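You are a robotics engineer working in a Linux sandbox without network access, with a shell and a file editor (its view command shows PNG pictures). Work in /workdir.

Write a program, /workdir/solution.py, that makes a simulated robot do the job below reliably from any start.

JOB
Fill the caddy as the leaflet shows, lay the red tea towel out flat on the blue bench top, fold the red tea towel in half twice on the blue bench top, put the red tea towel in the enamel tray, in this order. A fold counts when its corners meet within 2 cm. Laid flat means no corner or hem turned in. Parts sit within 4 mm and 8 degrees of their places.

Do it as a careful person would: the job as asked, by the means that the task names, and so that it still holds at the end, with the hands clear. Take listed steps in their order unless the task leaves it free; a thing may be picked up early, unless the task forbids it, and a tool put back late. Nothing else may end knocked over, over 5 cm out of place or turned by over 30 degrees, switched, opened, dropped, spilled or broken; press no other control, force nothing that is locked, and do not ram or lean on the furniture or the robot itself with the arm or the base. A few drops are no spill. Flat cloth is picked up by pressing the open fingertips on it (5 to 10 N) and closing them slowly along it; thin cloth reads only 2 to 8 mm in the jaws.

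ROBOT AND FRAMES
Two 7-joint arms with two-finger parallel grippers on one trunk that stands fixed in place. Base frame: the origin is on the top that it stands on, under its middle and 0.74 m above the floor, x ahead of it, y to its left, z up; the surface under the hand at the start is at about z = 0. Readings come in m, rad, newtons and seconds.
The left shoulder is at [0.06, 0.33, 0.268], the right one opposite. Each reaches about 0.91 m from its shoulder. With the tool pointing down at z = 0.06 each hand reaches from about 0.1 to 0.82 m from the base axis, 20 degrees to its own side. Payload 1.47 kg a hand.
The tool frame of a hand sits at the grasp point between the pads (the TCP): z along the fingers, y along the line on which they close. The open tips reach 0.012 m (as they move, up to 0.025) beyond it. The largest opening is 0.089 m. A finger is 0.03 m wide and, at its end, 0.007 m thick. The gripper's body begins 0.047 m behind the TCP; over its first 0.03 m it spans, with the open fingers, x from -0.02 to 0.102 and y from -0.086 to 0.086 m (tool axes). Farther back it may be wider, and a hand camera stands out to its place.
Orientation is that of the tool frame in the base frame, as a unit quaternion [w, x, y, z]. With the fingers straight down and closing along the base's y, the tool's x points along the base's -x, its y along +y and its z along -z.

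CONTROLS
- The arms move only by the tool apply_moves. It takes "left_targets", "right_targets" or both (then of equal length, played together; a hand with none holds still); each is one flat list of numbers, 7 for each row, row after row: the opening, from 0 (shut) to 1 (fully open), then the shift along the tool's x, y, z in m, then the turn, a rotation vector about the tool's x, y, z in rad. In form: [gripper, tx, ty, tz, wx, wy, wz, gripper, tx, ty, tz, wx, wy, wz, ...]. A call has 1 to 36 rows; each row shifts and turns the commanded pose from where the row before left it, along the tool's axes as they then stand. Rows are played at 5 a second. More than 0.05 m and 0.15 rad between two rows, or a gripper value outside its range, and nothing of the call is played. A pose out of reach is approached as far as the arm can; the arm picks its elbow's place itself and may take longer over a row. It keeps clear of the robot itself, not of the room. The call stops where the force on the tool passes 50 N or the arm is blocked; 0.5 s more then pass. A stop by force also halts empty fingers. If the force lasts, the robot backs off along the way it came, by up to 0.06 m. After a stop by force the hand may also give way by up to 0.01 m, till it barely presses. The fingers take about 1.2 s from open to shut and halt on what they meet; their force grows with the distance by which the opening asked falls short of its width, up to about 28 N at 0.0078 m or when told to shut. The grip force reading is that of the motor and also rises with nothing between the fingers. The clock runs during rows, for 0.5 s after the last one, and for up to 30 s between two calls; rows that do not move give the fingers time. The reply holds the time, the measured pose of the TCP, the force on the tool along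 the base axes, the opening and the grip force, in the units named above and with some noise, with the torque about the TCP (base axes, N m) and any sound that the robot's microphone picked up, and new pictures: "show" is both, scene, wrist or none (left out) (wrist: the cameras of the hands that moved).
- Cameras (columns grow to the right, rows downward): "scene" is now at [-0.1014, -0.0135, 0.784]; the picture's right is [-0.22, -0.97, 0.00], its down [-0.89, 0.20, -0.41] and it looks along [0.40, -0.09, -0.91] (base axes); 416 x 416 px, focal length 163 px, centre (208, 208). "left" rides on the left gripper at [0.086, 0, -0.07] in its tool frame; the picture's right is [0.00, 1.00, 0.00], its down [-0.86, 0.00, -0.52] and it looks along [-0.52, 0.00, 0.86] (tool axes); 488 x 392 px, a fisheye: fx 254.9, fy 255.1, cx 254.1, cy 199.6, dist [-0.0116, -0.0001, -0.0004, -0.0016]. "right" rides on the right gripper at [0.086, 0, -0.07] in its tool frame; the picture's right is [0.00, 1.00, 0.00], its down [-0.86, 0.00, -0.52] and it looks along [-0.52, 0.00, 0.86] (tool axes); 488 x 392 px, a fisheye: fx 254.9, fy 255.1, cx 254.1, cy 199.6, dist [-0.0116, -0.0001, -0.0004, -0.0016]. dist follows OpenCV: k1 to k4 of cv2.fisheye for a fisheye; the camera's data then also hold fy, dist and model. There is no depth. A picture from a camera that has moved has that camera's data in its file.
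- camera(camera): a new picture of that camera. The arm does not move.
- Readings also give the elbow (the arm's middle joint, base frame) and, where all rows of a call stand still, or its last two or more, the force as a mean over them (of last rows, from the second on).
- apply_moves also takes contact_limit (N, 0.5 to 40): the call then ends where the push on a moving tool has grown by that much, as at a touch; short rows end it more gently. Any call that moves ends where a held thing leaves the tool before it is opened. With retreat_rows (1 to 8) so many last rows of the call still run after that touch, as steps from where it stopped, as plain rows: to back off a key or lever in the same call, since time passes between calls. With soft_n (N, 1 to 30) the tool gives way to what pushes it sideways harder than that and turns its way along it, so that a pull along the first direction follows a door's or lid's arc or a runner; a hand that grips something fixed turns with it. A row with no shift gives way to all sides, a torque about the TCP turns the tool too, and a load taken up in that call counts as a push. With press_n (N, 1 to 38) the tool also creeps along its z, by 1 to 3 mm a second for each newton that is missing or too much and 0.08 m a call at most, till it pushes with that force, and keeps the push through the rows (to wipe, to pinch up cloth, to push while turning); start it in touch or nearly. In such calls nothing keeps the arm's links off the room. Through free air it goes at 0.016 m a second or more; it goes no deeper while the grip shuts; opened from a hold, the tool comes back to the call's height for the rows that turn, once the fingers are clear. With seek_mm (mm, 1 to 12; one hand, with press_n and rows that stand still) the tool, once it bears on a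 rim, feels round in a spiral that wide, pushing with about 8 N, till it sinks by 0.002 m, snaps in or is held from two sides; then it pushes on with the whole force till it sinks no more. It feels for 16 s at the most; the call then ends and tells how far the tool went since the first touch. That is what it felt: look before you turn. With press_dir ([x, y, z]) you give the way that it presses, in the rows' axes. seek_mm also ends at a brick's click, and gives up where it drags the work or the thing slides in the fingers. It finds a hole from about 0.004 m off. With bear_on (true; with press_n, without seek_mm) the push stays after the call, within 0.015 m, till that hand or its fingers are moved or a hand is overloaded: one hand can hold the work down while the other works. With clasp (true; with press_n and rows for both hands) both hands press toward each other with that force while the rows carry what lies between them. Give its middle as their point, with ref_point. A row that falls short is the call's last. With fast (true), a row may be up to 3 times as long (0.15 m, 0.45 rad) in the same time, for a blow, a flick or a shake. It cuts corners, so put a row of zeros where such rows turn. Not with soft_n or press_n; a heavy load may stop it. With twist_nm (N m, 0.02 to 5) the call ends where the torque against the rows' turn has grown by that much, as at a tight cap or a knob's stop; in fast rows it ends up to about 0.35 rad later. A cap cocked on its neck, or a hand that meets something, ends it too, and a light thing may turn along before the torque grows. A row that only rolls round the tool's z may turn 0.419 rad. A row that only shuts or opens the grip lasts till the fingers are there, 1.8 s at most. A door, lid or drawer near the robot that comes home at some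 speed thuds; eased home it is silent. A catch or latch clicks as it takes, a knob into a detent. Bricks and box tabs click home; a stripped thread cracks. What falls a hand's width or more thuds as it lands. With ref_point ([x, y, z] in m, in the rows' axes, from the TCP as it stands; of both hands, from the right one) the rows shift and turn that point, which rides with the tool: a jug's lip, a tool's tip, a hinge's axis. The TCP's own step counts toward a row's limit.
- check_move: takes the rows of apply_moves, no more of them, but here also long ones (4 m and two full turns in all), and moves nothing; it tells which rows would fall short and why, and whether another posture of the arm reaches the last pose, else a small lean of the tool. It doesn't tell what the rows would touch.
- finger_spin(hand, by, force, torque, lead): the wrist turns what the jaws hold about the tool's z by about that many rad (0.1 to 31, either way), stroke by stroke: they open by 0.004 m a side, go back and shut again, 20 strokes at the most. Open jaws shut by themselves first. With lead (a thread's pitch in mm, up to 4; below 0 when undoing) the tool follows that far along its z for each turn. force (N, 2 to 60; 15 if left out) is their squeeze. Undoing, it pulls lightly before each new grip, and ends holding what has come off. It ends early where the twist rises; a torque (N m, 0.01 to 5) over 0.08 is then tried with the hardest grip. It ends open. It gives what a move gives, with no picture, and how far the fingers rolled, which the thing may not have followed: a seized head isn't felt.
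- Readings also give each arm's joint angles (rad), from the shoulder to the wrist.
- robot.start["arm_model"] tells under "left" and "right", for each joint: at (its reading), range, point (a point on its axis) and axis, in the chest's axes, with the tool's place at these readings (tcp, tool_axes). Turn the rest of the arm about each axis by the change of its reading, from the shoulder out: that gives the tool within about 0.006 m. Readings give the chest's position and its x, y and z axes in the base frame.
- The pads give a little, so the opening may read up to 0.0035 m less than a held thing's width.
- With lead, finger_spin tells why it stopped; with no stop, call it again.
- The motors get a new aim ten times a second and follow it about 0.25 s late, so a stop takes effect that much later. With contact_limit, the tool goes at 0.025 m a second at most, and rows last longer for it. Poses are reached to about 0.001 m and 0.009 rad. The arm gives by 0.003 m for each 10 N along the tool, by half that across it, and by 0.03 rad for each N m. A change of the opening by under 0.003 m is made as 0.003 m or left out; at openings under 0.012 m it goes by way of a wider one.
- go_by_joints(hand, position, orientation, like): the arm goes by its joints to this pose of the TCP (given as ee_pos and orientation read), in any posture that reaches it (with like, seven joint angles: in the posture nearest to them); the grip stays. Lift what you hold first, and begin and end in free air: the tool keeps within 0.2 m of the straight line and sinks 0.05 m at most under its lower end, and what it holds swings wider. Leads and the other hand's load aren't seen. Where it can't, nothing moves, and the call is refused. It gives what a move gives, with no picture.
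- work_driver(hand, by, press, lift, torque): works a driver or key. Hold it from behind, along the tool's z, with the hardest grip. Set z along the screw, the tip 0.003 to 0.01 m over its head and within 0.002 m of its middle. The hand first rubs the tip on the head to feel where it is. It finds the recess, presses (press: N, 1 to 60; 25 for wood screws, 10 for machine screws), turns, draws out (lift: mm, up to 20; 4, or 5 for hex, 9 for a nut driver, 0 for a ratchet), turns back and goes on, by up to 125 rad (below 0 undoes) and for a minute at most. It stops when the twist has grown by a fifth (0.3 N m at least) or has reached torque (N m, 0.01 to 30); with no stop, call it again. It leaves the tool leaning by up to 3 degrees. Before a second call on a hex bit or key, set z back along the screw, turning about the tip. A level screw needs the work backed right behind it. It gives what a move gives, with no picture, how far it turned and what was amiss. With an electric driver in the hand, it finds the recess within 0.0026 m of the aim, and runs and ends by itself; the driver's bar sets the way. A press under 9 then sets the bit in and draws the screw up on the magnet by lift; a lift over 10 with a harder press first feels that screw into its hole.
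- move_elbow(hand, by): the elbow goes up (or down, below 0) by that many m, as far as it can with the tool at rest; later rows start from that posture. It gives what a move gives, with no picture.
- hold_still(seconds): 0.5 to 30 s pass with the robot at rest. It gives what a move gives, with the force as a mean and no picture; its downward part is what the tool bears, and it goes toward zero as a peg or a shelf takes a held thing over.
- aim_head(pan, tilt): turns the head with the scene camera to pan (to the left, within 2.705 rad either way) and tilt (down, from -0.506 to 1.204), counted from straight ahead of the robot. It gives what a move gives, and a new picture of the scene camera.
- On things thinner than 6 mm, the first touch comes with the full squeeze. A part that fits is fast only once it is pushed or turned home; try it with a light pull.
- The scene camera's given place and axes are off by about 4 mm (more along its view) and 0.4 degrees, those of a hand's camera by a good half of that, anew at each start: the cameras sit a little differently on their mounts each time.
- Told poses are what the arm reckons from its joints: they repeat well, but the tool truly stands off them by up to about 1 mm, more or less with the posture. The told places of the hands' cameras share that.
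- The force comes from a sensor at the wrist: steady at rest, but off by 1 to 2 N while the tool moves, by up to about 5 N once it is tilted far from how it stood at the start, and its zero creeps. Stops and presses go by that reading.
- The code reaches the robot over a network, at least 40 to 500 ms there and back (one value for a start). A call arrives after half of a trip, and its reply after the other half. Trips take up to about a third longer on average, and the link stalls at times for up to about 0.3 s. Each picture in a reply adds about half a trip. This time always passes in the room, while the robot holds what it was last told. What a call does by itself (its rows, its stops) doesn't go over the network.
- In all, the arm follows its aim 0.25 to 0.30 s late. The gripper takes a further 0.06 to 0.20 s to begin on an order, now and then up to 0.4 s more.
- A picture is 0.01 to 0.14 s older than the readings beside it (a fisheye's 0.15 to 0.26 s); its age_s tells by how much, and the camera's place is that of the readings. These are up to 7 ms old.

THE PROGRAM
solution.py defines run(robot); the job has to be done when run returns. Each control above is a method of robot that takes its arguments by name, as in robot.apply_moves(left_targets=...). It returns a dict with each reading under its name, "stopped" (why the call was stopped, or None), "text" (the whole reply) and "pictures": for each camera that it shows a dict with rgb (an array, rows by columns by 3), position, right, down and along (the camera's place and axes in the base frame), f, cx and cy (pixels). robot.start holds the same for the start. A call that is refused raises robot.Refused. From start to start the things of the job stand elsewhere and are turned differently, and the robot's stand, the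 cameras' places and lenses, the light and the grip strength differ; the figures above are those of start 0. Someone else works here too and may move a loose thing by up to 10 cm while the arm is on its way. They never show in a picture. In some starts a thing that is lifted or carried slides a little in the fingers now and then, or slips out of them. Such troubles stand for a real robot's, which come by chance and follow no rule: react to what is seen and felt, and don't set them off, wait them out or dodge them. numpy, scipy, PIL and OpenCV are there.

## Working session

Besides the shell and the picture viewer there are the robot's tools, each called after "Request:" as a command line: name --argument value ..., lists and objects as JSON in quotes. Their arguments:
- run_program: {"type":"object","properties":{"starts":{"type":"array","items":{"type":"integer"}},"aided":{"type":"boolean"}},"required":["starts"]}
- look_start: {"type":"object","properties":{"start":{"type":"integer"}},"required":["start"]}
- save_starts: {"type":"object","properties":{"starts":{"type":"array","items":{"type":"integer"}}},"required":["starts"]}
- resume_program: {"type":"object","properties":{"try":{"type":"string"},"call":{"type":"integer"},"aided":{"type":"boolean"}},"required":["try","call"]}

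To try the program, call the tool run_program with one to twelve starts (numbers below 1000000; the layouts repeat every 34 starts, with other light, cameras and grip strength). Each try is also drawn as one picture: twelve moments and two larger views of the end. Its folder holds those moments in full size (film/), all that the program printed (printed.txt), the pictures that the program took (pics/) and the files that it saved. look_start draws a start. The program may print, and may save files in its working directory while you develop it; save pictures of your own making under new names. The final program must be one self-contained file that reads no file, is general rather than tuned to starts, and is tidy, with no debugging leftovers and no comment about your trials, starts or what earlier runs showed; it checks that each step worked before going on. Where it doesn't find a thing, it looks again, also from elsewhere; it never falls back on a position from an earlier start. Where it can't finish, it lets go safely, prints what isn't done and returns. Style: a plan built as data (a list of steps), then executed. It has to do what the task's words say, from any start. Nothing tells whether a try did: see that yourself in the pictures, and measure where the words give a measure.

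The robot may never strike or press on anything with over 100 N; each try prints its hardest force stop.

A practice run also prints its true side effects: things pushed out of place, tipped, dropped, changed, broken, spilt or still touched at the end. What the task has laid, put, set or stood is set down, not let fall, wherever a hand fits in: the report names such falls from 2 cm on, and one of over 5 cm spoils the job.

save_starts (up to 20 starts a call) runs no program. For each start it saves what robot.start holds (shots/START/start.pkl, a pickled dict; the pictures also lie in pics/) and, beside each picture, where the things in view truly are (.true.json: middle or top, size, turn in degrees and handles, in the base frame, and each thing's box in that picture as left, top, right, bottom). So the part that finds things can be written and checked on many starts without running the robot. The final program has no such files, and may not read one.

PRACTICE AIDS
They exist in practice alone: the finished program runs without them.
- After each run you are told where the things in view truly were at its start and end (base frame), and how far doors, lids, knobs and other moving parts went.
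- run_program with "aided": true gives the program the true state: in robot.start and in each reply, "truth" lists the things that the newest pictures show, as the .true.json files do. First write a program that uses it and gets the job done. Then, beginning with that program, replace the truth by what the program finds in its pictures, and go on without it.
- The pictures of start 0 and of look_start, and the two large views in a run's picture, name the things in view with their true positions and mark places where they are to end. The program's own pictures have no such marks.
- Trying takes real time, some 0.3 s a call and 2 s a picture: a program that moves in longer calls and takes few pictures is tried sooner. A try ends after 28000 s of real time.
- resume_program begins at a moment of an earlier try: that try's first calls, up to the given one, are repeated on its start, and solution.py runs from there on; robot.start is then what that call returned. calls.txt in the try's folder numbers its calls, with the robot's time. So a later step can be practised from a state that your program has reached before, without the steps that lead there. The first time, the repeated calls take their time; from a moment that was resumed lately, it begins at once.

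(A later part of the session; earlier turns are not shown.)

```bash
cd /workdir; cat dev/src/20_view.py dev/src/30_caddy.py
```

```text
# ---------------------------------------------------------------- pictures

BENCH_COLOUR = vec(95, 135, 170)
Colour = namedtuple("Colour", "middle spread")      # as tones: log red/green, log blue/green, log brightness
BENCH = Colour((-0.31, 0.2, -0.05), (0.06, 0.06, 0.35))


def grid(xs, ys):
    return np.stack(np.meshgrid(xs, ys, indexing="ij"), -1)


def circle(centre, radius, count=24):
    angles = np.arange(count) * 2 * np.pi / count
    return np.asarray(centre) + radius * np.stack([np.cos(angles), np.sin(angles)], -1)


def pick(image, pixels):
    """The values of an image at any array of places."""
    flat = pixels.reshape(-1, 2).astype(np.float32)
    rows = np.resize(flat, (-(-len(flat) // 1024), 1024, 2))
    values = cv2.remap(image, rows, None, cv2.INTER_LINEAR, borderMode=cv2.BORDER_CONSTANT)
    return values.reshape(-1, *image.shape[2:])[:len(flat)].reshape(*pixels.shape[:-1], *image.shape[2:])


class View:
    """One picture of a hand's camera, with its colours balanced on the bench top.

    mount corrects the camera's told place: a shift and a turn in the camera's own axes.
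    """

    def __init__(self, picture, mount, tool):
        self.picture, self.layers = picture, {}
        self.remount(mount)
        rgb = picture["rgb"].astype(np.float32)
        self.free = self._free_pixels(rgb, tool)
        pixels = self.project(at_height(grid(np.arange(0.1, 0.55, 0.01), np.arange(-0.9, 0.3, 0.01)), 0))
        colours = pick(rgb, pixels)[pick(self.free, pixels) > 0.5]
        bench = colours[(colours[:, 2] > 1.15 * colours[:, 0]) & (colours.max(1) < 250)]
        self.rgb = rgb * (BENCH_COLOUR / np.median(bench, 0) if len(bench) > 20 else 1).astype(np.float32)
        red, green, blue = np.log(cv2.GaussianBlur(self.rgb, (0, 0), 0.7) + 12).transpose(2, 0, 1)
        self.tone = np.dstack([red - green, blue - green, (red + green + blue) / 3 - np.log(BENCH_COLOUR + 12).mean()])

    def _free_pixels(self, rgb, tool):
        """1 where the picture shows the room, 0 on the hand and outside the lens's circle."""
        free = (cv2.erode(cv2.dilate(rgb.max(2), np.ones((5, 5))), np.ones((13, 13))) > 6).astype(np.float32)
        half, tip = tool.width / 2, tip_reach(tool.width)
        for side in (-1, 1):
            finger = [(x, side * (half + y), z) for x in (-0.018, 0.018)
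                      for y, z in ((-0.002, tip + 0.002), (0.01, tip + 0.002), (-0.002, -0.045), (0.05, -0.04))]
            pixels = self.project(tool.point + np.array(finger) @ tool.axes.T)
            cv2.fillConvexPoly(free, cv2.convexHull(pixels.astype(np.int32)), 0)
        free[int(self.project(tool.point - 0.038 * tool.axes[:, 2])[1]):] = 0
        return free

    def remount(self, mount):
        told = np.array([self.picture[key] for key in ("right", "down", "along")]).T
        self.eye, self.axes = np.array(self.picture["position"]) + told @ mount[:3], told @ spin(mount[3:])

    def project(self, points):
        x, y, z = np.moveaxis((points - self.eye) @ self.axes, -1, 0)
        radius = np.hypot(x, y) + 1e-9
        angle = np.arctan2(radius, z)
        scale = angle * np.polyval([*self.picture["dist"][::-1], 1], np.minimum(angle, 1.6) ** 2) / radius
        return np.stack([self.picture["cx"] + self.picture["f"] * x * scale,
                         self.picture["cy"] + self.picture["fy"] * y * scale], -1)

    def like(self, colour):
        """For each pixel, 0 to 1, how well it has a colour."""
        if colour not in self.layers:
            misfit = (((self.tone - colour.middle) / colour.spread) ** 2).sum(2)
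            self.layers[colour] = (1 / (1 + (misfit / 7) ** 3)).astype(np.float32)
        return self.layers[colour]

    def at(self, layer, points):
        """A layer's values where points appear, and 1 or 0 for whether each is in sight."""
        pixels = self.project(points)
        return pick(layer, pixels), pick(self.free, pixels)


class Plan:
    """A layer of the views (a function of a view) as it lies on a level plane, seen from above."""

    def __init__(self, views, layer, area, z, step=0.002):
        self.step, self.places = step, grid(np.arange(*area[0], step), np.arange(*area[1], step))
        values, seen = np.swapaxes([view.at(layer(view), at_height(self.places, z)) for view in views], 0, 1)
        self.seen = seen.max(0)
        self.value = (values * seen).sum(0) / (seen.sum(0) + 1e-3)

    def match(self, inside, size, angles):
        """The (x, y, angle) at which a flat shape fits best, and how well, up to 1."""
        offsets = np.arange(-int(length(size) / 2 / self.step) - 8, 0) * self.step
        offsets = grid(*[vec(offsets, 0, -offsets[::-1])] * 2)
        best = (-1, None)
        for angle in angles:
            local = turned(offsets, -angle)
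            shape = inside(local)
            rest = ~shape & (np.abs(local) < np.array(size) / 2 + 0.012).all(-1)
            stencil = (shape / shape.sum() - rest / rest.sum()).astype(np.float32)
            fit = cv2.filter2D((self.value - 0.5) * self.seen, -1, stencil, borderType=cv2.BORDER_CONSTANT)
            if fit.max() > best[0]:
                best = (fit.max(), vec(self.places.reshape(-1, 2)[fit.argmax()], angle))
        return best[1], best[0]


def fit_edges(views, curves, guess, slack, reaches=(5, 3, 2)):
    """Adjust a model's values, each within about its slack, till its curves lie on edges in the views.

    Gives the values and, for each curve, the share of its points that found an edge.
    """
    values = guess
    for reach in reaches:
        steps, marks = np.arange(-reach - 1, reach + 1.1, 0.25), []
        for view in views:
            pixels = view.project(curves(values, view))
            normals = np.gradient(pixels, axis=-2)[..., ::-1] * [1, -1]
            normals /= np.linalg.norm(normals, axis=-1, keepdims=True)
            tones = pick(view.tone, pixels[..., None, :] + normals[..., None, :] * steps[:, None])
            tones = np.exp(tones[..., 2:] / 2) * np.concatenate([tones[..., :2], 2 + 0 * tones[..., 2:]], -1)
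            contrast = np.linalg.norm(tones[..., 8:, :] - tones[..., :-8, :], axis=-1)
            weight = pick(view.free, pixels) * np.clip(contrast.max(-1) / 0.1 - 0.5, 0, 1)
            marks.append((pixels + normals * steps[4:-4][contrast.argmax(-1), None], normals, weight))

        def misses(trial):
            return np.array([((view.project(curves(trial, view)) - edges) * normals).sum(-1)
                             for view, (edges, normals, _) in zip(views, marks)])

        weights = np.array([weight for *_, weight in marks])
        values = least_squares(lambda trial: vec(weights.ravel() * np.arctan(misses(trial).ravel() / reach * 2) * reach,
                                                 (trial - guess) / slack * 2), values, x_scale=slack).x
    return values, (weights * (np.abs(misses(values)) < 1.2)).mean(-1).max(0)


# ---------------------------------------------------------------- seeing the caddy and its parts

UP = vec(0, 0, 1)
Kind = namedtuple("Kind", "radius side painted height grip_z hole_radius")
BOTTLE = Kind(radius=0.021, side=0.09, painted=0.09, height=0.13, grip_z=0.087, hole_radius=0.0217)
POT = Kind(radius=0.016, side=0.066, painted=0.046, height=0.07, grip_z=0.06, hole_radius=0.0167)
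CADDY_SIZE, CADDY_TOP, CADDY_FLOOR = vec(0.12, 0.188), 0.034, 0.008
SHEET_WIDTH, SHEET_TOP, SHEET_SLOPE = 0.42, 0.265, 0.5      # the leaflet leans back by that much of its height
WOOD = Colour((0.12, -0.15, -0.12), (0.06, 0.075, 0.19))
CHROME = Colour((-0.09, 0.05, 0.33), (0.05, 0.045, 0.27))

# What the leaflet shows: each part with its hole, in the caddy's own frame, and its colour.
Part = namedtuple("Part", "name kind hole colour")
LEAFLET = [
    Part("relish bottle", BOTTLE, (-0.031, 0.0627), Colour((0.2, -0.04, -0.7), (0.12, 0.1, 0.2))),
    Part("mustard bottle", BOTTLE, (-0.031, 0), Colour((0.12, -1.05, -0.22), (0.08, 0.3, 0.25))),
    Part("tomato sauce bottle", BOTTLE, (-0.031, -0.0627), Colour((0.9, 0.04, -0.62), (0.2, 0.1, 0.25))),
    Part("herb pot", POT, (0.031, 0.0627), Colour((-0.56, -0.1, -0.58), (0.11, 0.1, 0.25))),
    Part("pepper pot", POT, (0.031, 0), Colour((-0.25, 0.18, -0.85), (0.12, 0.08, 0.22))),
    Part("salt pot", POT, (0.031, -0.0627), Colour((-0.11, 0.07, 0.05), (0.055, 0.04, 0.22))),
]
Found = namedtuple("Found", "foot axis score")      # the middle of a part's bottom, and the way to its top


def hole_of(part, caddy):
    return caddy[:2] + turned(part.hole, caddy[2])


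def rims(parts, caddy):
    return at_height([circle(hole_of(part, caddy), part.kind.hole_radius) for part in parts], CADDY_TOP)


def fit_caddy(views, empty, caddy):
    """The caddy's (x, y, angle) near a guess, measured on the holes still empty; or None."""
    caddy, found = fit_edges(views, lambda values, view: rims(empty, values), caddy, vec(0.005, 0.005, 0.02))
    return caddy if found[0] > 0.7 or found.mean() > 0.6 else None


def match_caddy(views, last=None):
    """The caddy's rough (x, y, angle) by its wood; if it was seen before, it has not been turned round."""
    def wood(local):
        holes = [np.linalg.norm(local - part.hole, axis=-1) < part.kind.hole_radius for part in LEAFLET]
        return (np.abs(local) < CADDY_SIZE / 2).all(-1) & ~np.any(holes, 0)

    angles = rad(np.arange(0, 360, 3)) if last is None else last[2] + rad(np.arange(-60, 61, 3))
    plan = Plan(views, lambda view: view.like(WOOD), ((0.2, 0.65), (-1.0, -0.3)), CADDY_TOP)
    caddy, fit = plan.match(wood, CADDY_SIZE, angles)
    if fit < 0.15:
        raise Failed("the caddy is not in sight")
    return caddy


def calibrate_camera(views, caddy):
    """The correction of the camera's mount by which views from several sides agree on the caddy's holes."""
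    def curves(values, view):
        view.remount(values[3:])
        return rims(LEAFLET, values)

    values, found = fit_edges(views, curves, vec(caddy, np.zeros(6)), vec(0.01, 0.01, 0.05, [0.002] * 3, [0.005] * 3))
    if found.mean() < 0.8:
        raise Failed("the caddy's holes are not in sight")
    return values[3:]


def find_sheet(views):
    """The middle of the leaflet's lower edge, and the way that it faces."""
    plan = Plan(views, lambda view: 1 - view.like(BENCH), ((-0.02, 0.32), (-1.1, -0.35)), 0, step=0.004)
    return plan.match(lambda local: (local[..., 0] < 0) & (local[..., 0] > -0.04) & (np.abs(local[..., 1]) < SHEET_WIDTH / 2),
                      (0.056, SHEET_WIDTH), rad(np.arange(-20, 21, 2)))[0]


def facing(view, feet, axis, kind):
    """For parts at feet: the directions toward the camera and to the side, and the sine and cosine of the view."""
    sight = view.eye - feet - axis * kind.side / 2
    sight /= np.linalg.norm(sight, axis=-1, keepdims=True)
    side = np.cross(axis, sight)
    sine = np.linalg.norm(side, axis=-1, keepdims=True) + 1e-6
    return np.cross(side / sine, axis), side / sine, sine[..., 0], sight @ axis


def top_colour(part):
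    return part.colour if part.kind is BOTTLE else CHROME


def likeness(views, part, feet, axis):
    """How well the views show the part at each of the feet: its colours within its outline and not around it."""
    kind, r = part.kind, part.kind.radius
    flank = [(*(r * ray(a)), z * kind.painted) for a in (-0.8, 0, 0.8) for z in (0.1, 0.35, 0.6, 0.9)]
    top = [(*point, kind.side + (0.004 if axis[2] else -0.006)) for point in circle((0, 0), 0.6 * r, 6)]
    top += [(0, 0, z) for z in (0.1, 0.11, 0.12) if kind is BOTTLE]
    ring = [(0, side * (r + 0.006), z * kind.side) for side in (-1, 1) for z in (0.15, 0.5, 0.9)]
    if axis[2]:
        ring += [(r + 0.006, 0, -0.004), (-r - 0.006, 0, kind.side + 0.01)]
    else:
        ring += [(0, side * 0.013, z) for side in (-1, 1) for z in (-0.012, max(kind.height - 0.004, kind.side + 0.016))]
        ring += [(0, 0, -0.014), (0, 0, kind.height + 0.014)]
    sums = np.zeros((2, 3, len(feet)))
    for view in views:
        front, side, sine, cosine = facing(view, feet, axis, kind)
        body, lid = view.like(part.colour), view.like(top_colour(part))
        for row, (samples, layer, weight) in enumerate([(flank, body, sine ** 2), (top, lid, cosine > -0.3),
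                                                        (ring, np.maximum(body, lid), 1)]):
            f, s, z = np.array(samples).T[..., None, None]
            value, seen = view.at(layer, feet + f * front + s * side + z * axis)
            sums[:, row] += (value * seen).mean(0) * weight, seen.mean(0) * weight
    flank, top, ring = sums[0] / (sums[1] + [[0.02], [0.1], [0.1]])
    return np.sqrt((flank + 0.02) * (top + 0.02)) - 0.7 * ring


def likeliest(views, part, feet, axes):
    scores = np.array([likeness(views, part, feet, axis) for axis in axes])
    which, where = np.unravel_index(scores.argmax(), scores.shape)
    return Found(feet[where], axes[which], scores.max())


def fit_part(views, part, found):
    """A found part's place, measured on its two sides and the front of its bottom."""
    kind, heights, arc = part.kind, np.linspace(0.012, part.kind.side - 0.008, 12), np.linspace(-1.2, 1.2, 12)
    lines = [(0 * arc, 0 * arc + 1, heights), (0 * arc, 0 * arc - 1, heights), (np.cos(arc), np.sin(arc), 0 * arc + 0.001)]

    def pose(values):
        return Found(found.foot + vec(values[:2], 0), spin(values[2] * UP) @ found.axis, found.score)

    def outline(values, view):
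        foot, axis, _ = pose(values)
        front, side, _, _ = facing(view, foot, axis, kind)
        return np.array([foot + kind.radius * (np.outer(f, front) + np.outer(s, side)) + np.outer(z, axis)
                         for f, s, z in lines])

    return pose(fit_edges(views, outline, np.zeros(3), vec(0.004, 0.004, 0.1), (4, 3, 2))[0])


def find_part(views, part, places):
    """The likeliest way for a part to stand or lie at one of the places on the bench."""
    near = at_height(grid(*[np.arange(-0.006, 0.0061, 0.002)] * 2).reshape(-1, 2), 0)
    best = likeliest(views, part, at_height(places, 0), [UP])
    best = likeliest(views, part, best.foot + near, [UP])
    if best.score < 0.62:
        lying = likeliest(views, part, at_height(places, part.kind.radius), at_height(circle((0, 0), 1, 24), 0))
        lying = likeliest(views, part, lying.foot + near, [spin(turn * UP) @ lying.axis for turn in (-0.1, 0, 0.1)])
        best = max(best, lying, key=lambda found: found.score)
    return fit_part(views, part, best)
```

```bash
cd /workdir; cat dev/src/35_fill.py
```

```text
# ---------------------------------------------------------------- filling the caddy

CARRY_Z = 0.148     # height of a carried part's bottom: over the bottles in the caddy
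LOOKOUTS = [[((0.33, -0.72, 0.33), -90), ((0.42, -0.63, 0.27), 0), ((0.33, -0.56, 0.33), 90)],
            [((0.36, -0.5, 0.3), 30), ((0.44, -0.74, 0.3), -40), ((0.32, -0.8, 0.3), -120)]]


class NoRoom(Failed):
    """Other things leave the hand no room."""


def hand_points(width):
    """Points on the outside of a hand and its wrist, in the tool frame."""
    half, tip = width / 2, tip_reach(width)
    finger = [(half, tip), (half + 0.007, tip), (half + 0.009, 0), (half + 0.017, -0.015), (half + 0.028, -0.03),
              (half + 0.042, -0.047), (half + 0.042, -0.075), (half + 0.015, -0.047)]
    points = [(x, side * y, z) for y, z in finger for side in (-1, 1) for x in (-0.016, 0, 0.016)]
    points += [(x, y, z) for x in (-0.02, 0.04, 0.06, 0.08, 0.102) for y in (-0.03, -0.01, 0.01, 0.03)
               for z in (-0.047, -0.075)]
    points += [(*point, z) for point in circle((0, 0), 0.052, 16) for z in (-0.08, -0.14, -0.2)]
    return np.array(points)


def clearance(pose, balls):
    """Least distance from a hand to things given as balls, one (x, y, z, radius) in each row."""
    points = pose.point + hand_points(pose.width) @ pose.axes.T
    return (cdist(points, balls[:, :3]) - balls[:, 3]).min()


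def raised(pose, by):
    return pose._replace(point=pose.point + by * UP)


def balls_of(part, found):
    kind = part.kind
    chain = [(z, kind.radius) for z in np.linspace(0.008, kind.side - 0.006, 8)]
    chain += [(0.1, 0.016), (0.115, 0.008), (0.125, 0.006)] * (kind is BOTTLE)
    return np.array([vec(found.foot + z * found.axis, radius) for z, radius in chain])


class Filling:
    """Puts the parts in the caddy with the right hand, and keeps what is known of where things are."""

    def __init__(self, rig):
        self.rig = rig
        self.caddy = self.sheet = None
        self.views, self.loose, self.placed = [], {}, []

    def empty(self):
        return [part for part in LEAFLET if part not in self.placed]

    def seated(self, part):
        return Found(vec(hole_of(part, self.caddy), CADDY_FLOOR), UP, 1)

    def obstacles(self, but=None):
        """All that stands on this end of the bench, as balls."""
        things = {**self.loose, **{part: self.seated(part) for part in self.placed}}
        block = self.caddy[:2] + turned(grid(np.linspace(-0.047, 0.047, 7), np.linspace(-0.081, 0.081, 11)), self.caddy[2])
        z, y = grid(np.arange(0, SHEET_TOP, 0.015), np.linspace(-1, 1, 29) * (SHEET_WIDTH / 2 - 0.01)).reshape(-1, 2).T
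        sheet = at_height(self.sheet[:2] + turned(np.stack([-SHEET_SLOPE * z - 0.012, y], 1), self.sheet[2]), z)
        return np.vstack([at_height(at_height(block.reshape(-1, 2), 0.018), 0.018), at_height(sheet, 0.014),
                          *(balls_of(part, found) for part, found in things.items() if part is not but)])

    def free_places(self):
        """The places on the bench at which a loose part could be."""
        places = grid(np.arange(0.06, 0.6, 0.006), np.arange(-0.99, -0.25, 0.006)).reshape(-1, 2)
        x, y = turned(places - self.sheet[:2], -self.sheet[2]).T
        clear = (x > 0.012) | (np.abs(y) > SHEET_WIDTH / 2 + 0.02)
        clear &= (np.abs(turned(places - self.caddy[:2], -self.caddy[2])) > CADDY_SIZE / 2).any(1)
        return places[clear & (np.linalg.norm(places - self.rig.arms[RIGHT].base, axis=1) > 0.1)]

    def look_round(self, lookouts):
        rig, views = self.rig, []
        rig.rise([RIGHT], 0.38 if rig.pose(RIGHT).point[0] < 0.12 else 0.3)
        for point, yaw in lookouts:
            (rig.swing if rig.holds(RIGHT) else rig.travel)(RIGHT, Pose(vec(point), down(rad(yaw))))
            views.append(rig.look(RIGHT))
        return views

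    def find_caddy(self, views):
        caddy = match_caddy(views, self.caddy)
        if self.caddy is None:
            self.rig.mount[RIGHT] = calibrate_camera(views, caddy)
        caddy = fit_caddy(views, self.empty(), caddy)
        if caddy is None:
            raise Failed("the caddy's holes are not in sight")
        self.caddy = caddy

    def survey(self):
        """Find the caddy, the leaflet and the loose parts; where one is not plain to see, look from more sides."""
        self.views, self.loose = [], {}
        for lookouts in LOOKOUTS:
            self.views += self.look_round(lookouts)
            try:
                self.find_caddy(self.views)
            except Failed:
                continue
            self.sheet = find_sheet(self.views)
            finds = {part: find_part(self.views, part, self.free_places()) for part in self.empty()}
            for part, found in finds.items(): log("FOUND", part.name, found.foot, found.axis, "%.2f" % found.score, error(part, found))
            self.loose = {part: found for part, found in finds.items() if found.score > 0.33}
            if all(found.score > 0.55 and found.axis[2] for found in finds.values()):
                return

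    def roomiest(self, part, options):
        """Of (pose, dislike) pairs, a pose that the hand can come down to, clear of the other things."""
        balls, arm = self.obstacles(but=part), self.rig.arms[RIGHT]
        rooms = [min(clearance(raised(pose, z), balls) for z in (0, 0.03, 0.06)) for pose, _ in options]
        for room, (pose, _) in sorted(zip(rooms, options), key=lambda pair: pair[1][1] - min(pair[0], 0.016)):
            if room > 0.001 and all(arm.posture(raised(pose, z)) is not None for z in (CARRY_Z, 0)):
                log("pose", pose.point, "yaw %.0f lean %.0f room %.3f" % (np.degrees(yaw_of(pose.axes)), np.degrees(lean_of(pose.axes)), room))
                return pose
        raise NoRoom(f"there is no room for the hand at the {part.name}")

    def hole_yaw(self, part):
        """Where the hand's camera points as a part goes in: the fingers then pass beside no bottle."""
        return wrap(self.caddy[2] - rad(90) * (part.kind is BOTTLE))

    def look_closer(self, part):
        """How far a part is from where it was thought to be, by one more view from near by."""
        view, found = self.rig.look(RIGHT), self.loose[part]
        near = at_height(grid(*[np.arange(-0.021, 0.022, 0.003)] * 2).reshape(-1, 2), 0)
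        scores = likeness([view], part, found.foot + near, found.axis)
        here = scores[np.linalg.norm(near, axis=1) < 0.0035].max()
        log("STILL %.2f %.2f" % (here, scores.max()), error(part, found))
        if here < max(0.2, 0.65 * scores.max()):
            raise Failed(f"the {part.name} is not where it was")
        log("   ", error(part, fit_part([*self.views, view], part, found)))
        return fit_part([*self.views, view], part, found).foot - found.foot

    def take(self, part, grasp):
        """Come down on a part from above, see that it is still there, and shut the jaws on it."""
        rig = self.rig
        rig.travel(RIGHT, Pose(vec(grasp.point[:2], 0.21), grasp.axes))
        rig.move({RIGHT: [raised(grasp, max(0.06, 0.14 - grasp.point[2]))]})
        if rig.move({RIGHT: [grasp._replace(point=grasp.point + self.look_closer(part))]}, step=0.02, contact_limit=6):
            raise Failed(f"something is in the way of the {part.name}")
        rig.shift([RIGHT], 0, width=0.0)
        if abs(rig.read(RIGHT, "gripper_width") - 2 * part.kind.radius + 0.001) > 0.004:
            rig.shift([RIGHT], 0, width=grasp.width)
            raise Failed(f"the jaws missed the {part.name}")

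    def release(self, part):
        self.rig.shift([RIGHT], 0, width=2 * part.kind.radius + 0.012)
        self.rig.shift([RIGHT], -0.045 * self.rig.pose(RIGHT).axes[:, 2])
        self.rig.withdraw(RIGHT)

    def set_down(self, part, pose):
        """Carry a held part to a pose on the bench, lower it till it touches and let go."""
        rig, over = self.rig, Pose(vec(pose.point[:2], CARRY_Z + part.kind.grip_z), pose.axes)
        rig.rise([RIGHT], over.point[2], step=0.025)
        rig.swing(RIGHT, over._replace(axes=down(yaw_of(pose.axes), max(0, lean_of(pose.axes)))), step=0.03)
        rig.move({RIGHT: [over]}, turn=0.1)
        rig.move({RIGHT: [Pose(pose.point - 0.01 * UP, pose.axes)]}, step=0.01, contact_limit=3)
        self.release(part)

    def handle(self, part, grasp, place):
        """Take a part and place it; if that fails with the part still held, put it back."""
        self.take(part, grasp)
        try:
            place()
        except Failed:
            if self.rig.holds(RIGHT):
                self.set_down(part, grasp)
            raise

    def grasp_standing(self, part):
        point = self.loose[part].foot + part.kind.grip_z * UP
        return self.roomiest(part, [(Pose(point, down(yaw, lean), 2 * part.kind.radius + 0.02),
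                                     0.001 * abs(yaw - self.hole_yaw(part)) + 0.015 * lean)
                                    for lean in rad([0, 10, 18, 25]) for yaw in rad(np.arange(-150, 121, 15))])

    def grasp_lying(self, part):
        """From above, near the part's top, with the camera on that side."""
        (foot, axis, _), kind = self.loose[part], part.kind
        return self.roomiest(part, [
            (Pose(vec((foot + (kind.grip_z - 0.008 + 0.012 * lean) * axis)[:2], 0.026 + 0.012 * lean),
                  down(heading(axis) + skew, lean), 2 * kind.radius + 0.02), 0.03 * abs(skew) - 0.015 * lean)
            for lean in rad([25, 15, 5]) for skew in rad([0, -12, 12])])

    def stand_elsewhere(self, part, away_from=None):
        """Stand a part, upright or lying, on a free spot of the bench."""
        (foot, axis, _), base = self.loose[part], self.rig.arms[RIGHT].base
        grasp = self.grasp_standing(part) if axis[2] else self.grasp_lying(part)
        upright = spin(np.cross(vec(ray(yaw_of(grasp.axes)), 0), UP) * (0 if axis[2] else np.pi / 2))
        bench = Plan(self.views, lambda view: view.like(BENCH), ((0.2, 0.52), (-0.9, -0.38)), 0, step=0.006)
        spots = bench.places[::5, ::5][cv2.blur(bench.value, (9, 9))[::5, ::5] > 0.85]
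        balls, options = self.obstacles(but=part), []
        for spot in spots[(cdist(spots, balls[:, :2]) - balls[:, 3]).min(1) > 0.045]:
            if length(spot - base) < 0.6 and (away_from is None or length(spot - away_from) > 0.16):
                for skew in rad([0, -35, 35, -70, 70]):
                    turn = spin((heading(spot - base) + skew - yaw_of(grasp.axes)) * UP) @ upright
                    pose = Pose(vec(spot, 0) + turn @ (grasp.point - foot), turn @ grasp.axes, grasp.width)
                    wrist = pose.point - 0.27 * pose.axes[:, 2]
                    if cdist([wrist], balls[:, :3]).min() > 0.17 and length(wrist[:2] - base) > 0.24:
                        options.append((pose, 0.002 * abs(skew) - 0.03 * min(wrist[1], -0.35)))
        stand = self.roomiest(part, options)
        self.handle(part, grasp, lambda: self.set_down(part, stand))

    def make_room(self, part):
        """Move the part that stands nearest to this one out of the way."""
        here = self.loose[part].foot + part.kind.grip_z * self.loose[part].axis
        rooms = {other: clearance(Pose(here, down(0), 0.06), balls_of(other, found))
                 for other, found in self.loose.items() if other is not part and found.axis[2]}
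        if min(rooms.values(), default=1) > 0.05:
            raise Failed(f"there is no room for the hand at the {part.name}")
        self.stand_elsewhere(min(rooms, key=rooms.get), away_from=here[:2])

    def over_hole(self, part):
        """Carry a part to over its hole, wherever the caddy now is; gives the pose with the part at the bench's level."""
        rig, held = self.rig, self.rig.pose(RIGHT).axes
        rig.rise([RIGHT], CARRY_Z + part.kind.grip_z, step=0.025)
        for lookouts in [*LOOKOUTS, None]:
            axes = spin((self.hole_yaw(part) - yaw_of(held)) * UP) @ held
            rig.swing(RIGHT, Pose(vec(hole_of(part, self.caddy), CARRY_Z + part.kind.grip_z), axes), step=0.03)
            caddy = fit_caddy([rig.look(RIGHT)], self.empty(), self.caddy)
            log("OVER", None if caddy is None else np.round(1000 * (hole_of(part, caddy) - hole_of(part, self.caddy)), 1))
            if caddy is not None:
                self.caddy = caddy
                return Pose(vec(hole_of(part, caddy), part.kind.grip_z), axes)
            if lookouts:
                self.find_caddy(self.look_round(lookouts))
        raise Failed("the caddy's holes are not in sight")

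    def insert(self, part):
        """Lower a held part into its hole, feeling for the hole if it meets the rim."""
        rig, goal = self.rig, self.over_hole(part)
        rig.move({RIGHT: [raised(goal, CADDY_TOP + 0.018)]}, step=0.03)
        for seek in (4, 9, None):
            rig.rise([RIGHT], goal.point[2] - 0.006, step=0.01, contact_limit=4)
            log("DEPTH %.4f" % (rig.pose(RIGHT).point[2] - part.kind.grip_z), seek)
            if rig.pose(RIGHT).point[2] - part.kind.grip_z < CADDY_TOP - 0.01:
                return
            if seek:
                rig.move({RIGHT: [rig.pose(RIGHT)]}, rest=3, press_n=9, seek_mm=seek, press_dir=(-UP @ goal.axes).tolist())
                rig.shift([RIGHT], 0.002 * UP)
        raise Failed(f"the {part.name} does not go into its hole")

    def stands_in_hole(self, part):
        view = self.rig.look(RIGHT)
        top = at_height(circle(hole_of(part, self.caddy), 0.008, 8), CADDY_FLOOR + part.kind.side + 0.004)
        log("SEATED %.2f" % view.at(view.like(top_colour(part)), top)[0].mean(), error(part, self.seated(part)))
        return view.at(view.like(top_colour(part)), top)[0].mean() > 0.2

    def try_to_put(self, part):
        """Put a part in its hole and give True, or else do what must be done first."""
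        if part not in self.loose:
            self.survey()
        if part not in self.loose:
            raise Failed(f"the {part.name} is not in sight")
        try:
            if not self.loose[part].axis[2]:
                return self.stand_elsewhere(part)
            grasp = self.grasp_standing(part)
        except NoRoom:
            return self.make_room(part)
        self.handle(part, grasp, lambda: self.insert(part))
        self.release(part)
        return self.stands_in_hole(part)

    def put(self, part):
        trouble = Failed(f"the {part.name} is not seen in its hole")
        for _ in range(8):
            try:
                TAG[0] = part.name
                if self.try_to_put(part):
                    self.placed.append(part)
                    del self.loose[part]
                    return
            except Failed as failure:
                log("TROUBLE", failure)
                trouble = failure
                self.rig.let_go([RIGHT])
            self.loose = {}
        raise trouble
```

```bash
cd /workdir; cat dev/src/40_cloth.py dev/src/90_main.py dev/src/97_exp.py dev/src/99_debug.py
```

```text
# ---------------------------------------------------------------- seeing the towel and the tray

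TOWEL_SIZE = vec(0.31, 0.45)
TRAY_SIZE, TRAY_TOP, TRAY_LIP = vec(0.3, 0.225), 0.03, 0.004
ENAMEL = Colour((-0.05, -0.04, 0.3), (0.06, 0.06, 0.8))
FAR_LEFT, NEAR_LEFT, NEAR_RIGHT, FAR_RIGHT = range(4)
SIGNS = np.array([(1, 1), (-1, 1), (-1, -1), (1, -1)])
FOLD_HEIGHT = 0.01      # how high the bulge of a loose fold stands over the cloth
STRIPES = 0.039         # pitch of the towel's white stripes; the first ones run along its hems
Flap = namedtuple("Flap", "depth corner outward")


class Box(namedtuple("Box", "centre angle size")):
    """A rectangle on the bench."""

    def at(self, local):
        return self.centre + turned(local, self.angle)

    def corners(self, inset=0.0):
        return self.at(SIGNS * (self.size / 2 - inset))

    def sides(self, count=40):
        return np.linspace(self.corners(), np.roll(self.corners(), -1, 0), count, axis=1)

    def nearest(self, point, inset):
        return self.at(np.clip(turned(point - self.centre, -self.angle), inset - self.size / 2, self.size / 2 - inset))

    def outside(self, points):
        """How far points lie outside the rectangle; below 0 within."""
        return (np.abs(turned(points - self.centre, -self.angle)) - self.size / 2).max(-1)


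def disc(radius, step):
    return cv2.getStructuringElement(cv2.MORPH_ELLIPSE, (2 * round(radius / step) + 1,) * 2)


class Cloth:
    """The towel's outline in some views, the box that its straight sides lie on, and its outermost corners."""

    def __init__(self, views, z=0.003):
        plan = Plan(views, lambda view: view.tone[..., 0].copy(), ((0.05, 0.68), (-0.75, 0.32)), z, step=0.001)
        red = cv2.morphologyEx(np.uint8(plan.value > 0.45), cv2.MORPH_CLOSE, disc(0.009, plan.step))
        _, labels, sizes, _ = cv2.connectedComponentsWithStats(red)
        if sizes[1:, 4].max(initial=0) * plan.step ** 2 < 0.01:
            raise Failed("the towel is not in sight")
        red = np.uint8(labels == 1 + sizes[1:, 4].argmax())
        mask = red | cv2.dilate(red, np.ones((17, 17))) & (plan.value > 0.02) & (plan.seen > 0.5)
        columns, rows = max(cv2.findContours(mask, cv2.RETR_EXTERNAL, cv2.CHAIN_APPROX_NONE)[0], key=len)[:, 0].T
        self.outline = plan.places[rows, columns]
        eye = views[0].eye
        self.raised_outline = self.outline + (eye[:2] - self.outline) * FOLD_HEIGHT / eye[2]
        self.whole = cv2.erode(plan.seen, disc(0.002, plan.step))[rows, columns].min() > 0.5
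        self.box = max(map(self.box_at, rad(np.arange(-45, 45, 0.5))), key=lambda box: np.exp(
            -np.abs(box.outside(self.outline)) / 0.004).sum())
        self.corners = self.outermost(turned(SIGNS, self.box.angle))

    def outermost(self, directions):
        return self.outline[(self.outline @ np.transpose(directions)).argmax(0)]

    def end(self, sign):
        """The middle of the towel's far (1) or near (-1) end."""
        x, y = turned(self.outline - self.box.centre, -self.box.angle).T
        return self.box.at((np.median(x[(np.abs(y) < 0.04) & (x * sign > 0)]), 0))

    def box_at(self, angle):
        low, high = np.percentile(turned(self.outline, -angle), (1, 99), axis=0)
        return Box(turned((low + high) / 2, angle), angle, high - low)

    def opened(self):
        """The box that the towel would cover if it were opened where it lies; a diagonal of full length tells it best."""
        diagonals = self.corners[:2] - self.corners[2:]
        index = np.linalg.norm(diagonals, axis=1).argmax()
        if length(diagonals[index]) < length(TOWEL_SIZE) - 0.02:
            return self.box._replace(size=TOWEL_SIZE)
        return Box(self.corners[index] - diagonals[index] / 2,
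                   wrap(heading(diagonals[index]) - heading(SIGNS[index] * TOWEL_SIZE)), TOWEL_SIZE)

    def flap(self, index):
        """A corner that is turned in, mirrored over the fold that cuts it off the outline."""
        corner, angle = self.opened().corners()[index], self.opened().angle
        for _ in range(3):
            gaps = np.linalg.norm(self.outline - corner, axis=1)
            if gaps.min() < 0.07:       # a small flap is measured against the hems beside it
                near = self.outline[gaps < 3.2 * gaps.min() + 0.02]
                corner = turned((turned(near, -angle) * SIGNS[index]).max(0) * SIGNS[index], angle)
        normals = turned(SIGNS[index] * ray(rad(np.arange(10, 81))).reshape(2, -1).T, angle)
        depths = ((corner - self.raised_outline) @ normals.T).min(0)
        return Flap(depths.max(), corner, normals[depths.argmax()])


def corner_below(view, expected, outward):
    """Where a corner of the lower layer lies, seen past the edge that a hand holds."""
    corner = Cloth([view]).outermost(outward)
    log("BELOW", expected, corner); note()
    return corner if length(corner - expected) < 0.05 else expected


def overlap(view, expected, ahead, inward):
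    """How far the upper layer will reach past the lower one's corner, told by its stripes while its hem is still held."""
    corner, xs = corner_below(view, expected, -ahead - 0.6 * inward), np.arange(2.3, 3.3, 0.02) * STRIPES
    points = corner + xs[:, None, None] * ahead + np.arange(0.008, 0.04, 0.002)[:, None] * inward
    red = np.median(view.at(view.tone[..., 0].copy(), at_height(points, 0.009))[0], axis=1)
    return 0.007 + np.angle(-red @ np.exp(-2j * np.pi * (xs + 0.007) / STRIPES)) / (2 * np.pi) * STRIPES


def find_tray(views):
    plan = Plan(views, lambda view: view.like(ENAMEL), ((0.1, 0.7), (-0.3, 0.4)), TRAY_TOP - 0.003)
    pose, score = plan.match(lambda local: (np.abs(local) < TRAY_SIZE / 2 + TRAY_LIP).all(-1), TRAY_SIZE,
                             rad(np.arange(-30, 31)))
    log("TRAY score %.2f" % score)
    if score < 0.3:
        raise Failed("the tray is not in sight")
    return Box(pose[:2], pose[2], TRAY_SIZE)


def find_bench_edge(views, y):
    """The x at which the bench top ends, ahead of the robot and about this y."""
    plan = Plan(views, lambda view: view.tone[..., 0] - view.tone[..., 1], ((0.45, 0.7), (y - 0.1, y + 0.1)), 0, step=0.001)
    blue = ((plan.value < -0.25) & (plan.seen > 0.5)).mean(1) > 0.15
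    if not blue.any() or plan.seen[np.flatnonzero(blue)[-1] + 1:][:5].sum() == 0:
        raise Failed("the edge of the bench is not in sight")
    return plan.places[blue, 0, 0].max()


# ---------------------------------------------------------------- the job

Step = namedtuple("Step", "goal action before_retry", defaults=[None])


def plan(rig):
    """The job's steps. Each one checks its own result; one that may be tried again tells what must come first."""
    filling = Filling(rig)
    folding = Folding(rig, filling)
    return [
        Step("take the left hand out of the way", folding.park),
        *(Step(f"put the {part.name} in the caddy", partial(filling.put, part)) for part in LEAFLET),
        Step("lay the towel out flat", folding.lay_flat, folding.park),
        Step("fold the towel in half", folding.fold_lengthwise, folding.lay_flat),
        Step("turn the folded towel to the bench's edge", folding.turn_strip),
        Step("fold the towel in half again", folding.fold_across, folding.hang_over_edge),
        Step("turn the towel's hems to the bench's edge", folding.turn_stack),
        Step("put the towel in the tray", folding.put_in_tray, folding.hang_over_edge),
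    ]


def execute(rig, step):
    for retries in (2, 1, 0):
        try:
            TAG[0] = step.goal; log("STEP", step.goal, "call", rig.robot.n)
            return step.action()
        except Failed as failure:
            if not (retries and step.before_retry):
                raise
            print(f"Trying again to {step.goal}: {failure}.")
            log("RETRY", failure)
            rig.let_go(HANDS)
            step.before_retry()


def run(robot):
    rig = Rig(robot)
    RIG[0] = rig
    steps = plan(rig)
    for index, step in enumerate(steps):
        try:
            execute(rig, step)
        except (Failed, robot.Refused) as failure:
            log("FAILED", traceback.format_exc())
            with suppress(Failed, robot.Refused):
                rig.let_go(HANDS)
            print(f"Stopped: {failure}. Not done: {'; '.join(rest.goal for rest in steps[index:])}.")
            return
    print("The caddy is filled, and the towel lies folded in the tray.")

def looks(robot):
    rig = Rig(robot); RIG[0] = rig; f = Filling(rig); w = Folding(rig, f); w.park()
    for lookouts in LOOKOUTS: f.look_round(lookouts)
    y = TRUTH['enamel tray']['centre'][1] if 'enamel tray' in TRUTH else 0.05
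    w.look(vec(0.38, 0.05), 0.4, rad(90)); w.look(vec(0.39, y), 0.3, rad(90)); w.look(vec(0.53, y - 0.22), 0.25, rad(90)); w.look(vec(0.41, y - 0.35), 0.38)


# ======== development only
import pickle, traceback, time
np.set_printoptions(precision=4, suppress=True, linewidth=200)
LOG = open('log.txt', 'w', buffering=1)
def log(*a): print(*a, file=LOG)
TRUTH = {}
SHOTS = []
class Spy:
    def __init__(s, robot):
        s.r = robot; s.start = robot.start; s.Refused = robot.Refused; s.n = 0; s.last = robot.start
        TRUTH.update({t['name']: t for t in robot.start.get('truth', [])})
    def __getattr__(s, name):
        def call(**kw):
            try: r = getattr(s.r, name)(**kw)
            except s.Refused as e:
                log('  >> REFUSED', name, e); raise
            s.n += 1
            TRUTH.update({t['name']: t for t in r.get('truth', [])})
            if name == 'camera':
                SHOTS.append(dict(mount=RIG[0].mount.get(kw['camera']) if RIG[0] else None, n=s.n, cam=kw['camera'], truth=dict(TRUTH), seen=[t['name'] for t in r.get('truth', [])], tag=TAG[0],
                                  state={k: v for k, v in s.last.items() if k.startswith(('left_', 'right_'))}))
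                log('  #%d pic %d %s' % (s.n, len(SHOTS) - 1, kw['camera']))
                pickle.dump(SHOTS, open('shots.pkl', 'wb'))
            else:
                s.last = r
                for l in r['text'].split('\n'):
                    if not l.startswith(('left_', 'right_', 'clock', 'chest', 'head', 'left joints', 'right joints', 'hardest', 'stops so')): log('  >>', l)
                for h in HANDS:
                    if kw.get('hand') == h or h + '_targets' in kw:
                        log('  #%d' % s.n, name[:5], h[0], r[h + '_ee_pos'], 'F', r[h + '_ft_force'], 'w', r[h + '_gripper_width'], r[h + '_finger_force'], 't', r['clock'], 'elb', np.round(r[h + '_elbow'], 2))
            return r
        return call
TAG = ['']
def error(part, found):
    t = TRUTH.get(part.name)
    if not t or found is None: return ''
    return 'err %s tilt %s' % (np.round(1000 * (found.foot + found.axis * part.kind.height / 2 - t['centre']), 1), t.get('tilt'))
def dev_fill(rig):
    rig.travel(LEFT, Pose(vec(0.35, 0.25, 0.3), down(0)))
    f = Filling(rig)
    for part in LEAFLET: f.put(part)
    return f

def dev_topple(rig, which):
    rig.travel(LEFT, Pose(vec(0.35, 0.25, 0.3), down(0)))
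    f = Filling(rig)
    for i, part in enumerate(LEAFLET):
        if i in which:
            f.survey()
            point = f.loose[part].foot + part.kind.grip_z * UP
            g = f.roomiest(part, [(Pose(point, down(yaw, rad(22)), 0.06), 0.001 * abs(yaw - 2 * np.sin(100 * point[0]))) for yaw in rad(np.arange(-150, 121, 15))])
            f.take(part, g)
            d = vec(ray(yaw_of(g.axes)), 0); R = spin(np.cross(d, UP) * rad(42))
            foot = f.loose[part].foot + 0.014 * UP + 0.03 * d
            rig.shift([RIGHT], 0.014 * UP)
            rig.move({RIGHT: [Pose(foot + R @ (part.kind.grip_z * UP), R @ g.axes)]})
            rig.shift([RIGHT], 0, width=0.07); rig.rise([RIGHT], 0.2); rig.robot.hold_still(seconds=2)
            f.loose = {}; log("TOPPLED", part.name, -d)
        f.put(part)

RIG = [None]
def tcorn(): return np.array(TRUTH['red tea towel']['own_corners'])
def note(cloth=None, tag=''):
    if 'red tea towel' not in TRUTH: return
    t = TRUTH['red tea towel']; c = tcorn(); d = lambda i, j: int(1000 * length(c[i] - c[j]))
    log("TOWEL", TAG[0], tag, (1000 * c).round().astype(int).tolist(), 'open', t.get('lies_open'), 'top', t['top_z'], 'gaps 01 %d 32 %d | 03 %d 12 %d 02 %d 13 %d' % (d(0, 1), d(3, 2), d(0, 3), d(1, 2), d(0, 2), d(1, 3)))
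    if cloth is not None:
        log("  SEEN", cloth.whole, cloth.box.centre, '%.1f' % np.degrees(cloth.box.angle), cloth.box.size, (1000 * cloth.corners).round().astype(int).tolist())
def error_tray(box):
    t = TRUTH.get('enamel tray')
    return (box.centre, box.angle) if not t else ((1000 * (box.centre - t['centre'][:2])).round(1), np.degrees(box.angle))
def peek(tag, default=None):
    RIG[0].look(RIGHT); note(None, tag)
    if default is not None:
        c = tcorn(); log("  GUESS", default); return (c[0, :2] + c[1, :2]) / 2
def dev_known(rig):
    """a Filling as it is after its job, from pictures"""
    RIG[0] = rig; f = Filling(rig)
    f.views = f.look_round(LOOKOUTS[0]); f.sheet = find_sheet(f.views)
    k = TRUTH['sauce caddy']; f.caddy = vec(k['centre'][:2], rad((k['yaw'] % 180) - 90)); f.placed = list(LEAFLET)
    return f
def dev_towel(rig, f, steps=('lay_flat', 'fold_lengthwise', 'turn_strip', 'fold_across', 'turn_stack', 'put_in_tray'), w=None):
    RIG[0] = rig; w = w or Folding(rig, f)
    for step in steps:
        TAG[0] = step; log("STEP", step, 'call', rig.robot.n); getattr(w, step)()
    return w
def dev_resume(rig, see=None):
    """a Folding as it was in the resumed run"""
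    RIG[0] = rig; f = Filling.__new__(Filling); f.rig = rig; w = Folding(rig, f)
    if 'enamel tray' not in TRUTH or 'sauce caddy' not in TRUTH: rig.robot.camera(camera='scene'); SHOTS.clear()
    here = vec(TRUTH['enamel tray']['centre'][:2], TRUTH['sauce caddy']['centre'][:2])
    key, mount, w.edge, yaw = min(KNOWN, key=lambda k: length(here - k[0]))
    rig.mount[RIGHT] = np.array(mount); w.tray = Box(here[:2], rad((yaw + 45) % 90 - 45), TRAY_SIZE)
    k = TRUTH['sauce caddy']; ring = Box(here[2:], rad(k['yaw']), np.array(k['size'][:2])).sides().reshape(-1, 2)
    f.obstacles = lambda *a, **k: at_height(at_height(ring, 0), 0.004)
    log("RESUME", here, w.edge, w.tray.angle); note()
    return w
```

```bash
cd /workdir; ls runs/079_start35 | head -20; for s in 35 45; do echo == $s; grep -E "ASIDE|PAST|STEP|TOWEL|GRIP|BELOW|BERTH|SEEN" runs/079_start$s/log.txt | sed -n '/STEP lay/,/STEP turn the folded/p' | cut -c1-220 | tail -32; done
```

```text
calls.txt
film
film.png
log.txt
pics
printed.txt
shots.pkl
solution.py
== 35
ASIDE -0.006 [ 0.3009 -0.0422  0.0536]
GRIP [0.0032, 0.0025]
GRIP [0.0032, 0.0025]
BELOW [ 0.265 -0.025] [ 0.259 -0.027]
TOWEL fold the towel in half  [[351, -32, 106], [255, -23, 1], [258, -476, 1], [362, -474, 89]] open 0.51 top 0.106 gaps 01 142 32 136 | 03 442 12 453 02 465 13 471
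BELOW [ 0.26  -0.476] [ 0.259 -0.476]
TOWEL fold the towel in half  [[352, -32, 106], [255, -23, 1], [258, -476, 1], [362, -474, 89]] open 0.51 top 0.106 gaps 01 143 32 136 | 03 442 12 453 02 465 13 471
ASIDE -0.006 [ 0.2884 -0.0441  0.0536]
GRIP [0.0032, 0.0025]
BELOW [ 0.259 -0.027] [ 0.263 -0.046]
TOWEL fold the towel in half  [[286, -33, 29], [260, -23, 1], [258, -476, 1], [305, -476, 15]] open 0.49 top 0.03 gaps 01 39 32 49 | 03 443 12 453 02 444 13 455
BELOW [ 0.259 -0.476] [ 0.259 -0.476]
TOWEL fold the towel in half  [[286, -33, 29], [260, -23, 1], [258, -476, 1], [305, -476, 15]] open 0.49 top 0.03 gaps 01 39 32 49 | 03 443 12 453 02 444 13 455
PAST [-7.  4.]
ASIDE -0.006 [ 0.2884 -0.0441  0.0536]
GRIP [0.0032, 0.0025]
GRIP [0.0032, 0.0025]
BELOW [ 0.259 -0.027] [ 0.262 -0.028]
TOWEL fold the towel in half  [[342, -33, 105], [259, -23, 1], [253, -474, 1], [365, -474, 90]] open 0.49 top 0.105 gaps 01 133 32 143 | 03 441 12 451 02 461 13 471
BELOW [ 0.259 -0.476] [ 0.253 -0.474]
TOWEL fold the towel in half  [[342, -33, 105], [259, -23, 1], [253, -474, 1], [365, -474, 90]] open 0.49 top 0.105 gaps 01 133 32 143 | 03 441 12 451 02 461 13 471
ASIDE -0.003 [ 0.2848 -0.045   0.0536]
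GRIP [0.0032, 0.0025]
BELOW [ 0.262 -0.028] [ 0.261 -0.049]
TOWEL fold the towel in half  [[282, -34, 29], [259, -23, 1], [249, -472, 1], [303, -474, 13]] open 0.49 top 0.029 gaps 01 37 32 55 | 03 440 12 449 02 440 13 453
BELOW [ 0.253 -0.474] [ 0.25  -0.472]
TOWEL fold the towel in half  [[282, -34, 29], [259, -23, 1], [249, -472, 1], [303, -474, 13]] open 0.49 top 0.029 gaps 01 37 32 55 | 03 440 12 449 02 440 13 453
PAST [-8.  4.]
ASIDE -0.003 [ 0.2717 -0.0449  0.031 ]
TOWEL fold the towel in half  [[237, -37, 17], [257, -25, 1], [248, -469, 1], [317, -466, 7]] open 0.5 top 0.023 gaps 01 28 32 69 | 03 436 12 444 02 432 13 445
  SEEN True [ 0.3195 -0.257 ] 0.5 [0.1672 0.463 ] [[398, -27], [232, -37], [252, -471], [402, -483]]
STEP turn the folded towel to the bench's edge call 204
== 45
BELOW [ 0.269 -0.034] [ 0.266 -0.041]
TOWEL fold the towel in half  [[303, -45, 28], [266, -33, 1], [260, -488, 1], [297, -490, 13]] open 0.5 top 0.028 gaps 01 47 32 38 | 03 445 12 455 02 445 13 458
BELOW [ 0.261 -0.486] [ 0.261 -0.478]
TOWEL fold the towel in half  [[303, -45, 28], [266, -33, 1], [260, -488, 1], [297, -490, 13]] open 0.5 top 0.028 gaps 01 47 32 38 | 03 445 12 455 02 445 13 458
PAST [-11.   8.]
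GRIP [0.0024, 0.0029]
GRIP [0.0024, 0.0029]
BELOW [ 0.269 -0.034] [ 0.267 -0.036]
TOWEL fold the towel in half  [[351, -44, 103], [266, -33, 1], [257, -487, 1], [361, -489, 90]] open 0.5 top 0.105 gaps 01 133 32 136 | 03 445 12 454 02 464 13 474
BELOW [ 0.261 -0.486] [ 0.26  -0.485]
TOWEL fold the towel in half  [[352, -44, 103], [266, -33, 1], [257, -487, 1], [362, -489, 90]] open 0.5 top 0.105 gaps 01 133 32 137 | 03 445 12 454 02 464 13 474
GRIP [0.0024, 0.0029]
BELOW [ 0.267 -0.036] [ 0.266 -0.054]
TOWEL fold the towel in half  [[290, -47, 28], [266, -33, 1], [257, -487, 1], [304, -490, 15]] open 0.49 top 0.03 gaps 01 38 32 49 | 03 443 12 454 02 442 13 458
BELOW [ 0.26  -0.485] [ 0.259 -0.483]
TOWEL fold the towel in half  [[290, -47, 28], [266, -33, 1], [257, -487, 1], [304, -490, 15]] open 0.49 top 0.03 gaps 01 38 32 49 | 03 443 12 454 02 442 13 458
PAST [-12.   4.]
GRIP [0.0024, 0.0029]
GRIP [0.0024, 0.0029]
BELOW [ 0.267 -0.036] [ 0.266 -0.037]
TOWEL fold the towel in half  [[346, -46, 104], [266, -33, 1], [257, -487, 1], [364, -488, 90]] open 0.5 top 0.105 gaps 01 131 32 139 | 03 442 12 454 02 461 13 473
BELOW [ 0.26  -0.485] [ 0.259 -0.484]
TOWEL fold the towel in half  [[346, -46, 104], [266, -33, 1], [257, -487, 1], [364, -488, 89]] open 0.5 top 0.104 gaps 01 131 32 138 | 03 442 12 454 02 461 13 473
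GRIP [0.0024, 0.0029]
BELOW [ 0.266 -0.037] [ 0.266 -0.061]
TOWEL fold the towel in half  [[284, -48, 28], [266, -33, 1], [251, -485, 1], [307, -489, 13]] open 0.49 top 0.028 gaps 01 35 32 57 | 03 441 12 452 02 439 13 457
BELOW [ 0.259 -0.484] [ 0.253 -0.48 ]
TOWEL fold the towel in half  [[284, -48, 28], [266, -33, 1], [251, -485, 1], [307, -489, 13]] open 0.49 top 0.028 gaps 01 35 32 57 | 03 441 12 452 02 439 13 457
PAST [25.  2.]
TOWEL fold the towel in half  [[265, -45, 24], [262, -34, 1], [252, -485, 1], [321, -488, 9]] open 0.49 top 0.025 gaps 01 25 32 69 | 03 446 12 451 02 440 13 457
  SEEN True [ 0.3295 -0.268 ] 0.0 [0.157 0.468] [[390, -39], [253, -45], [254, -481], [403, -500]]
STEP turn the folded towel to the bench's edge call 198
```

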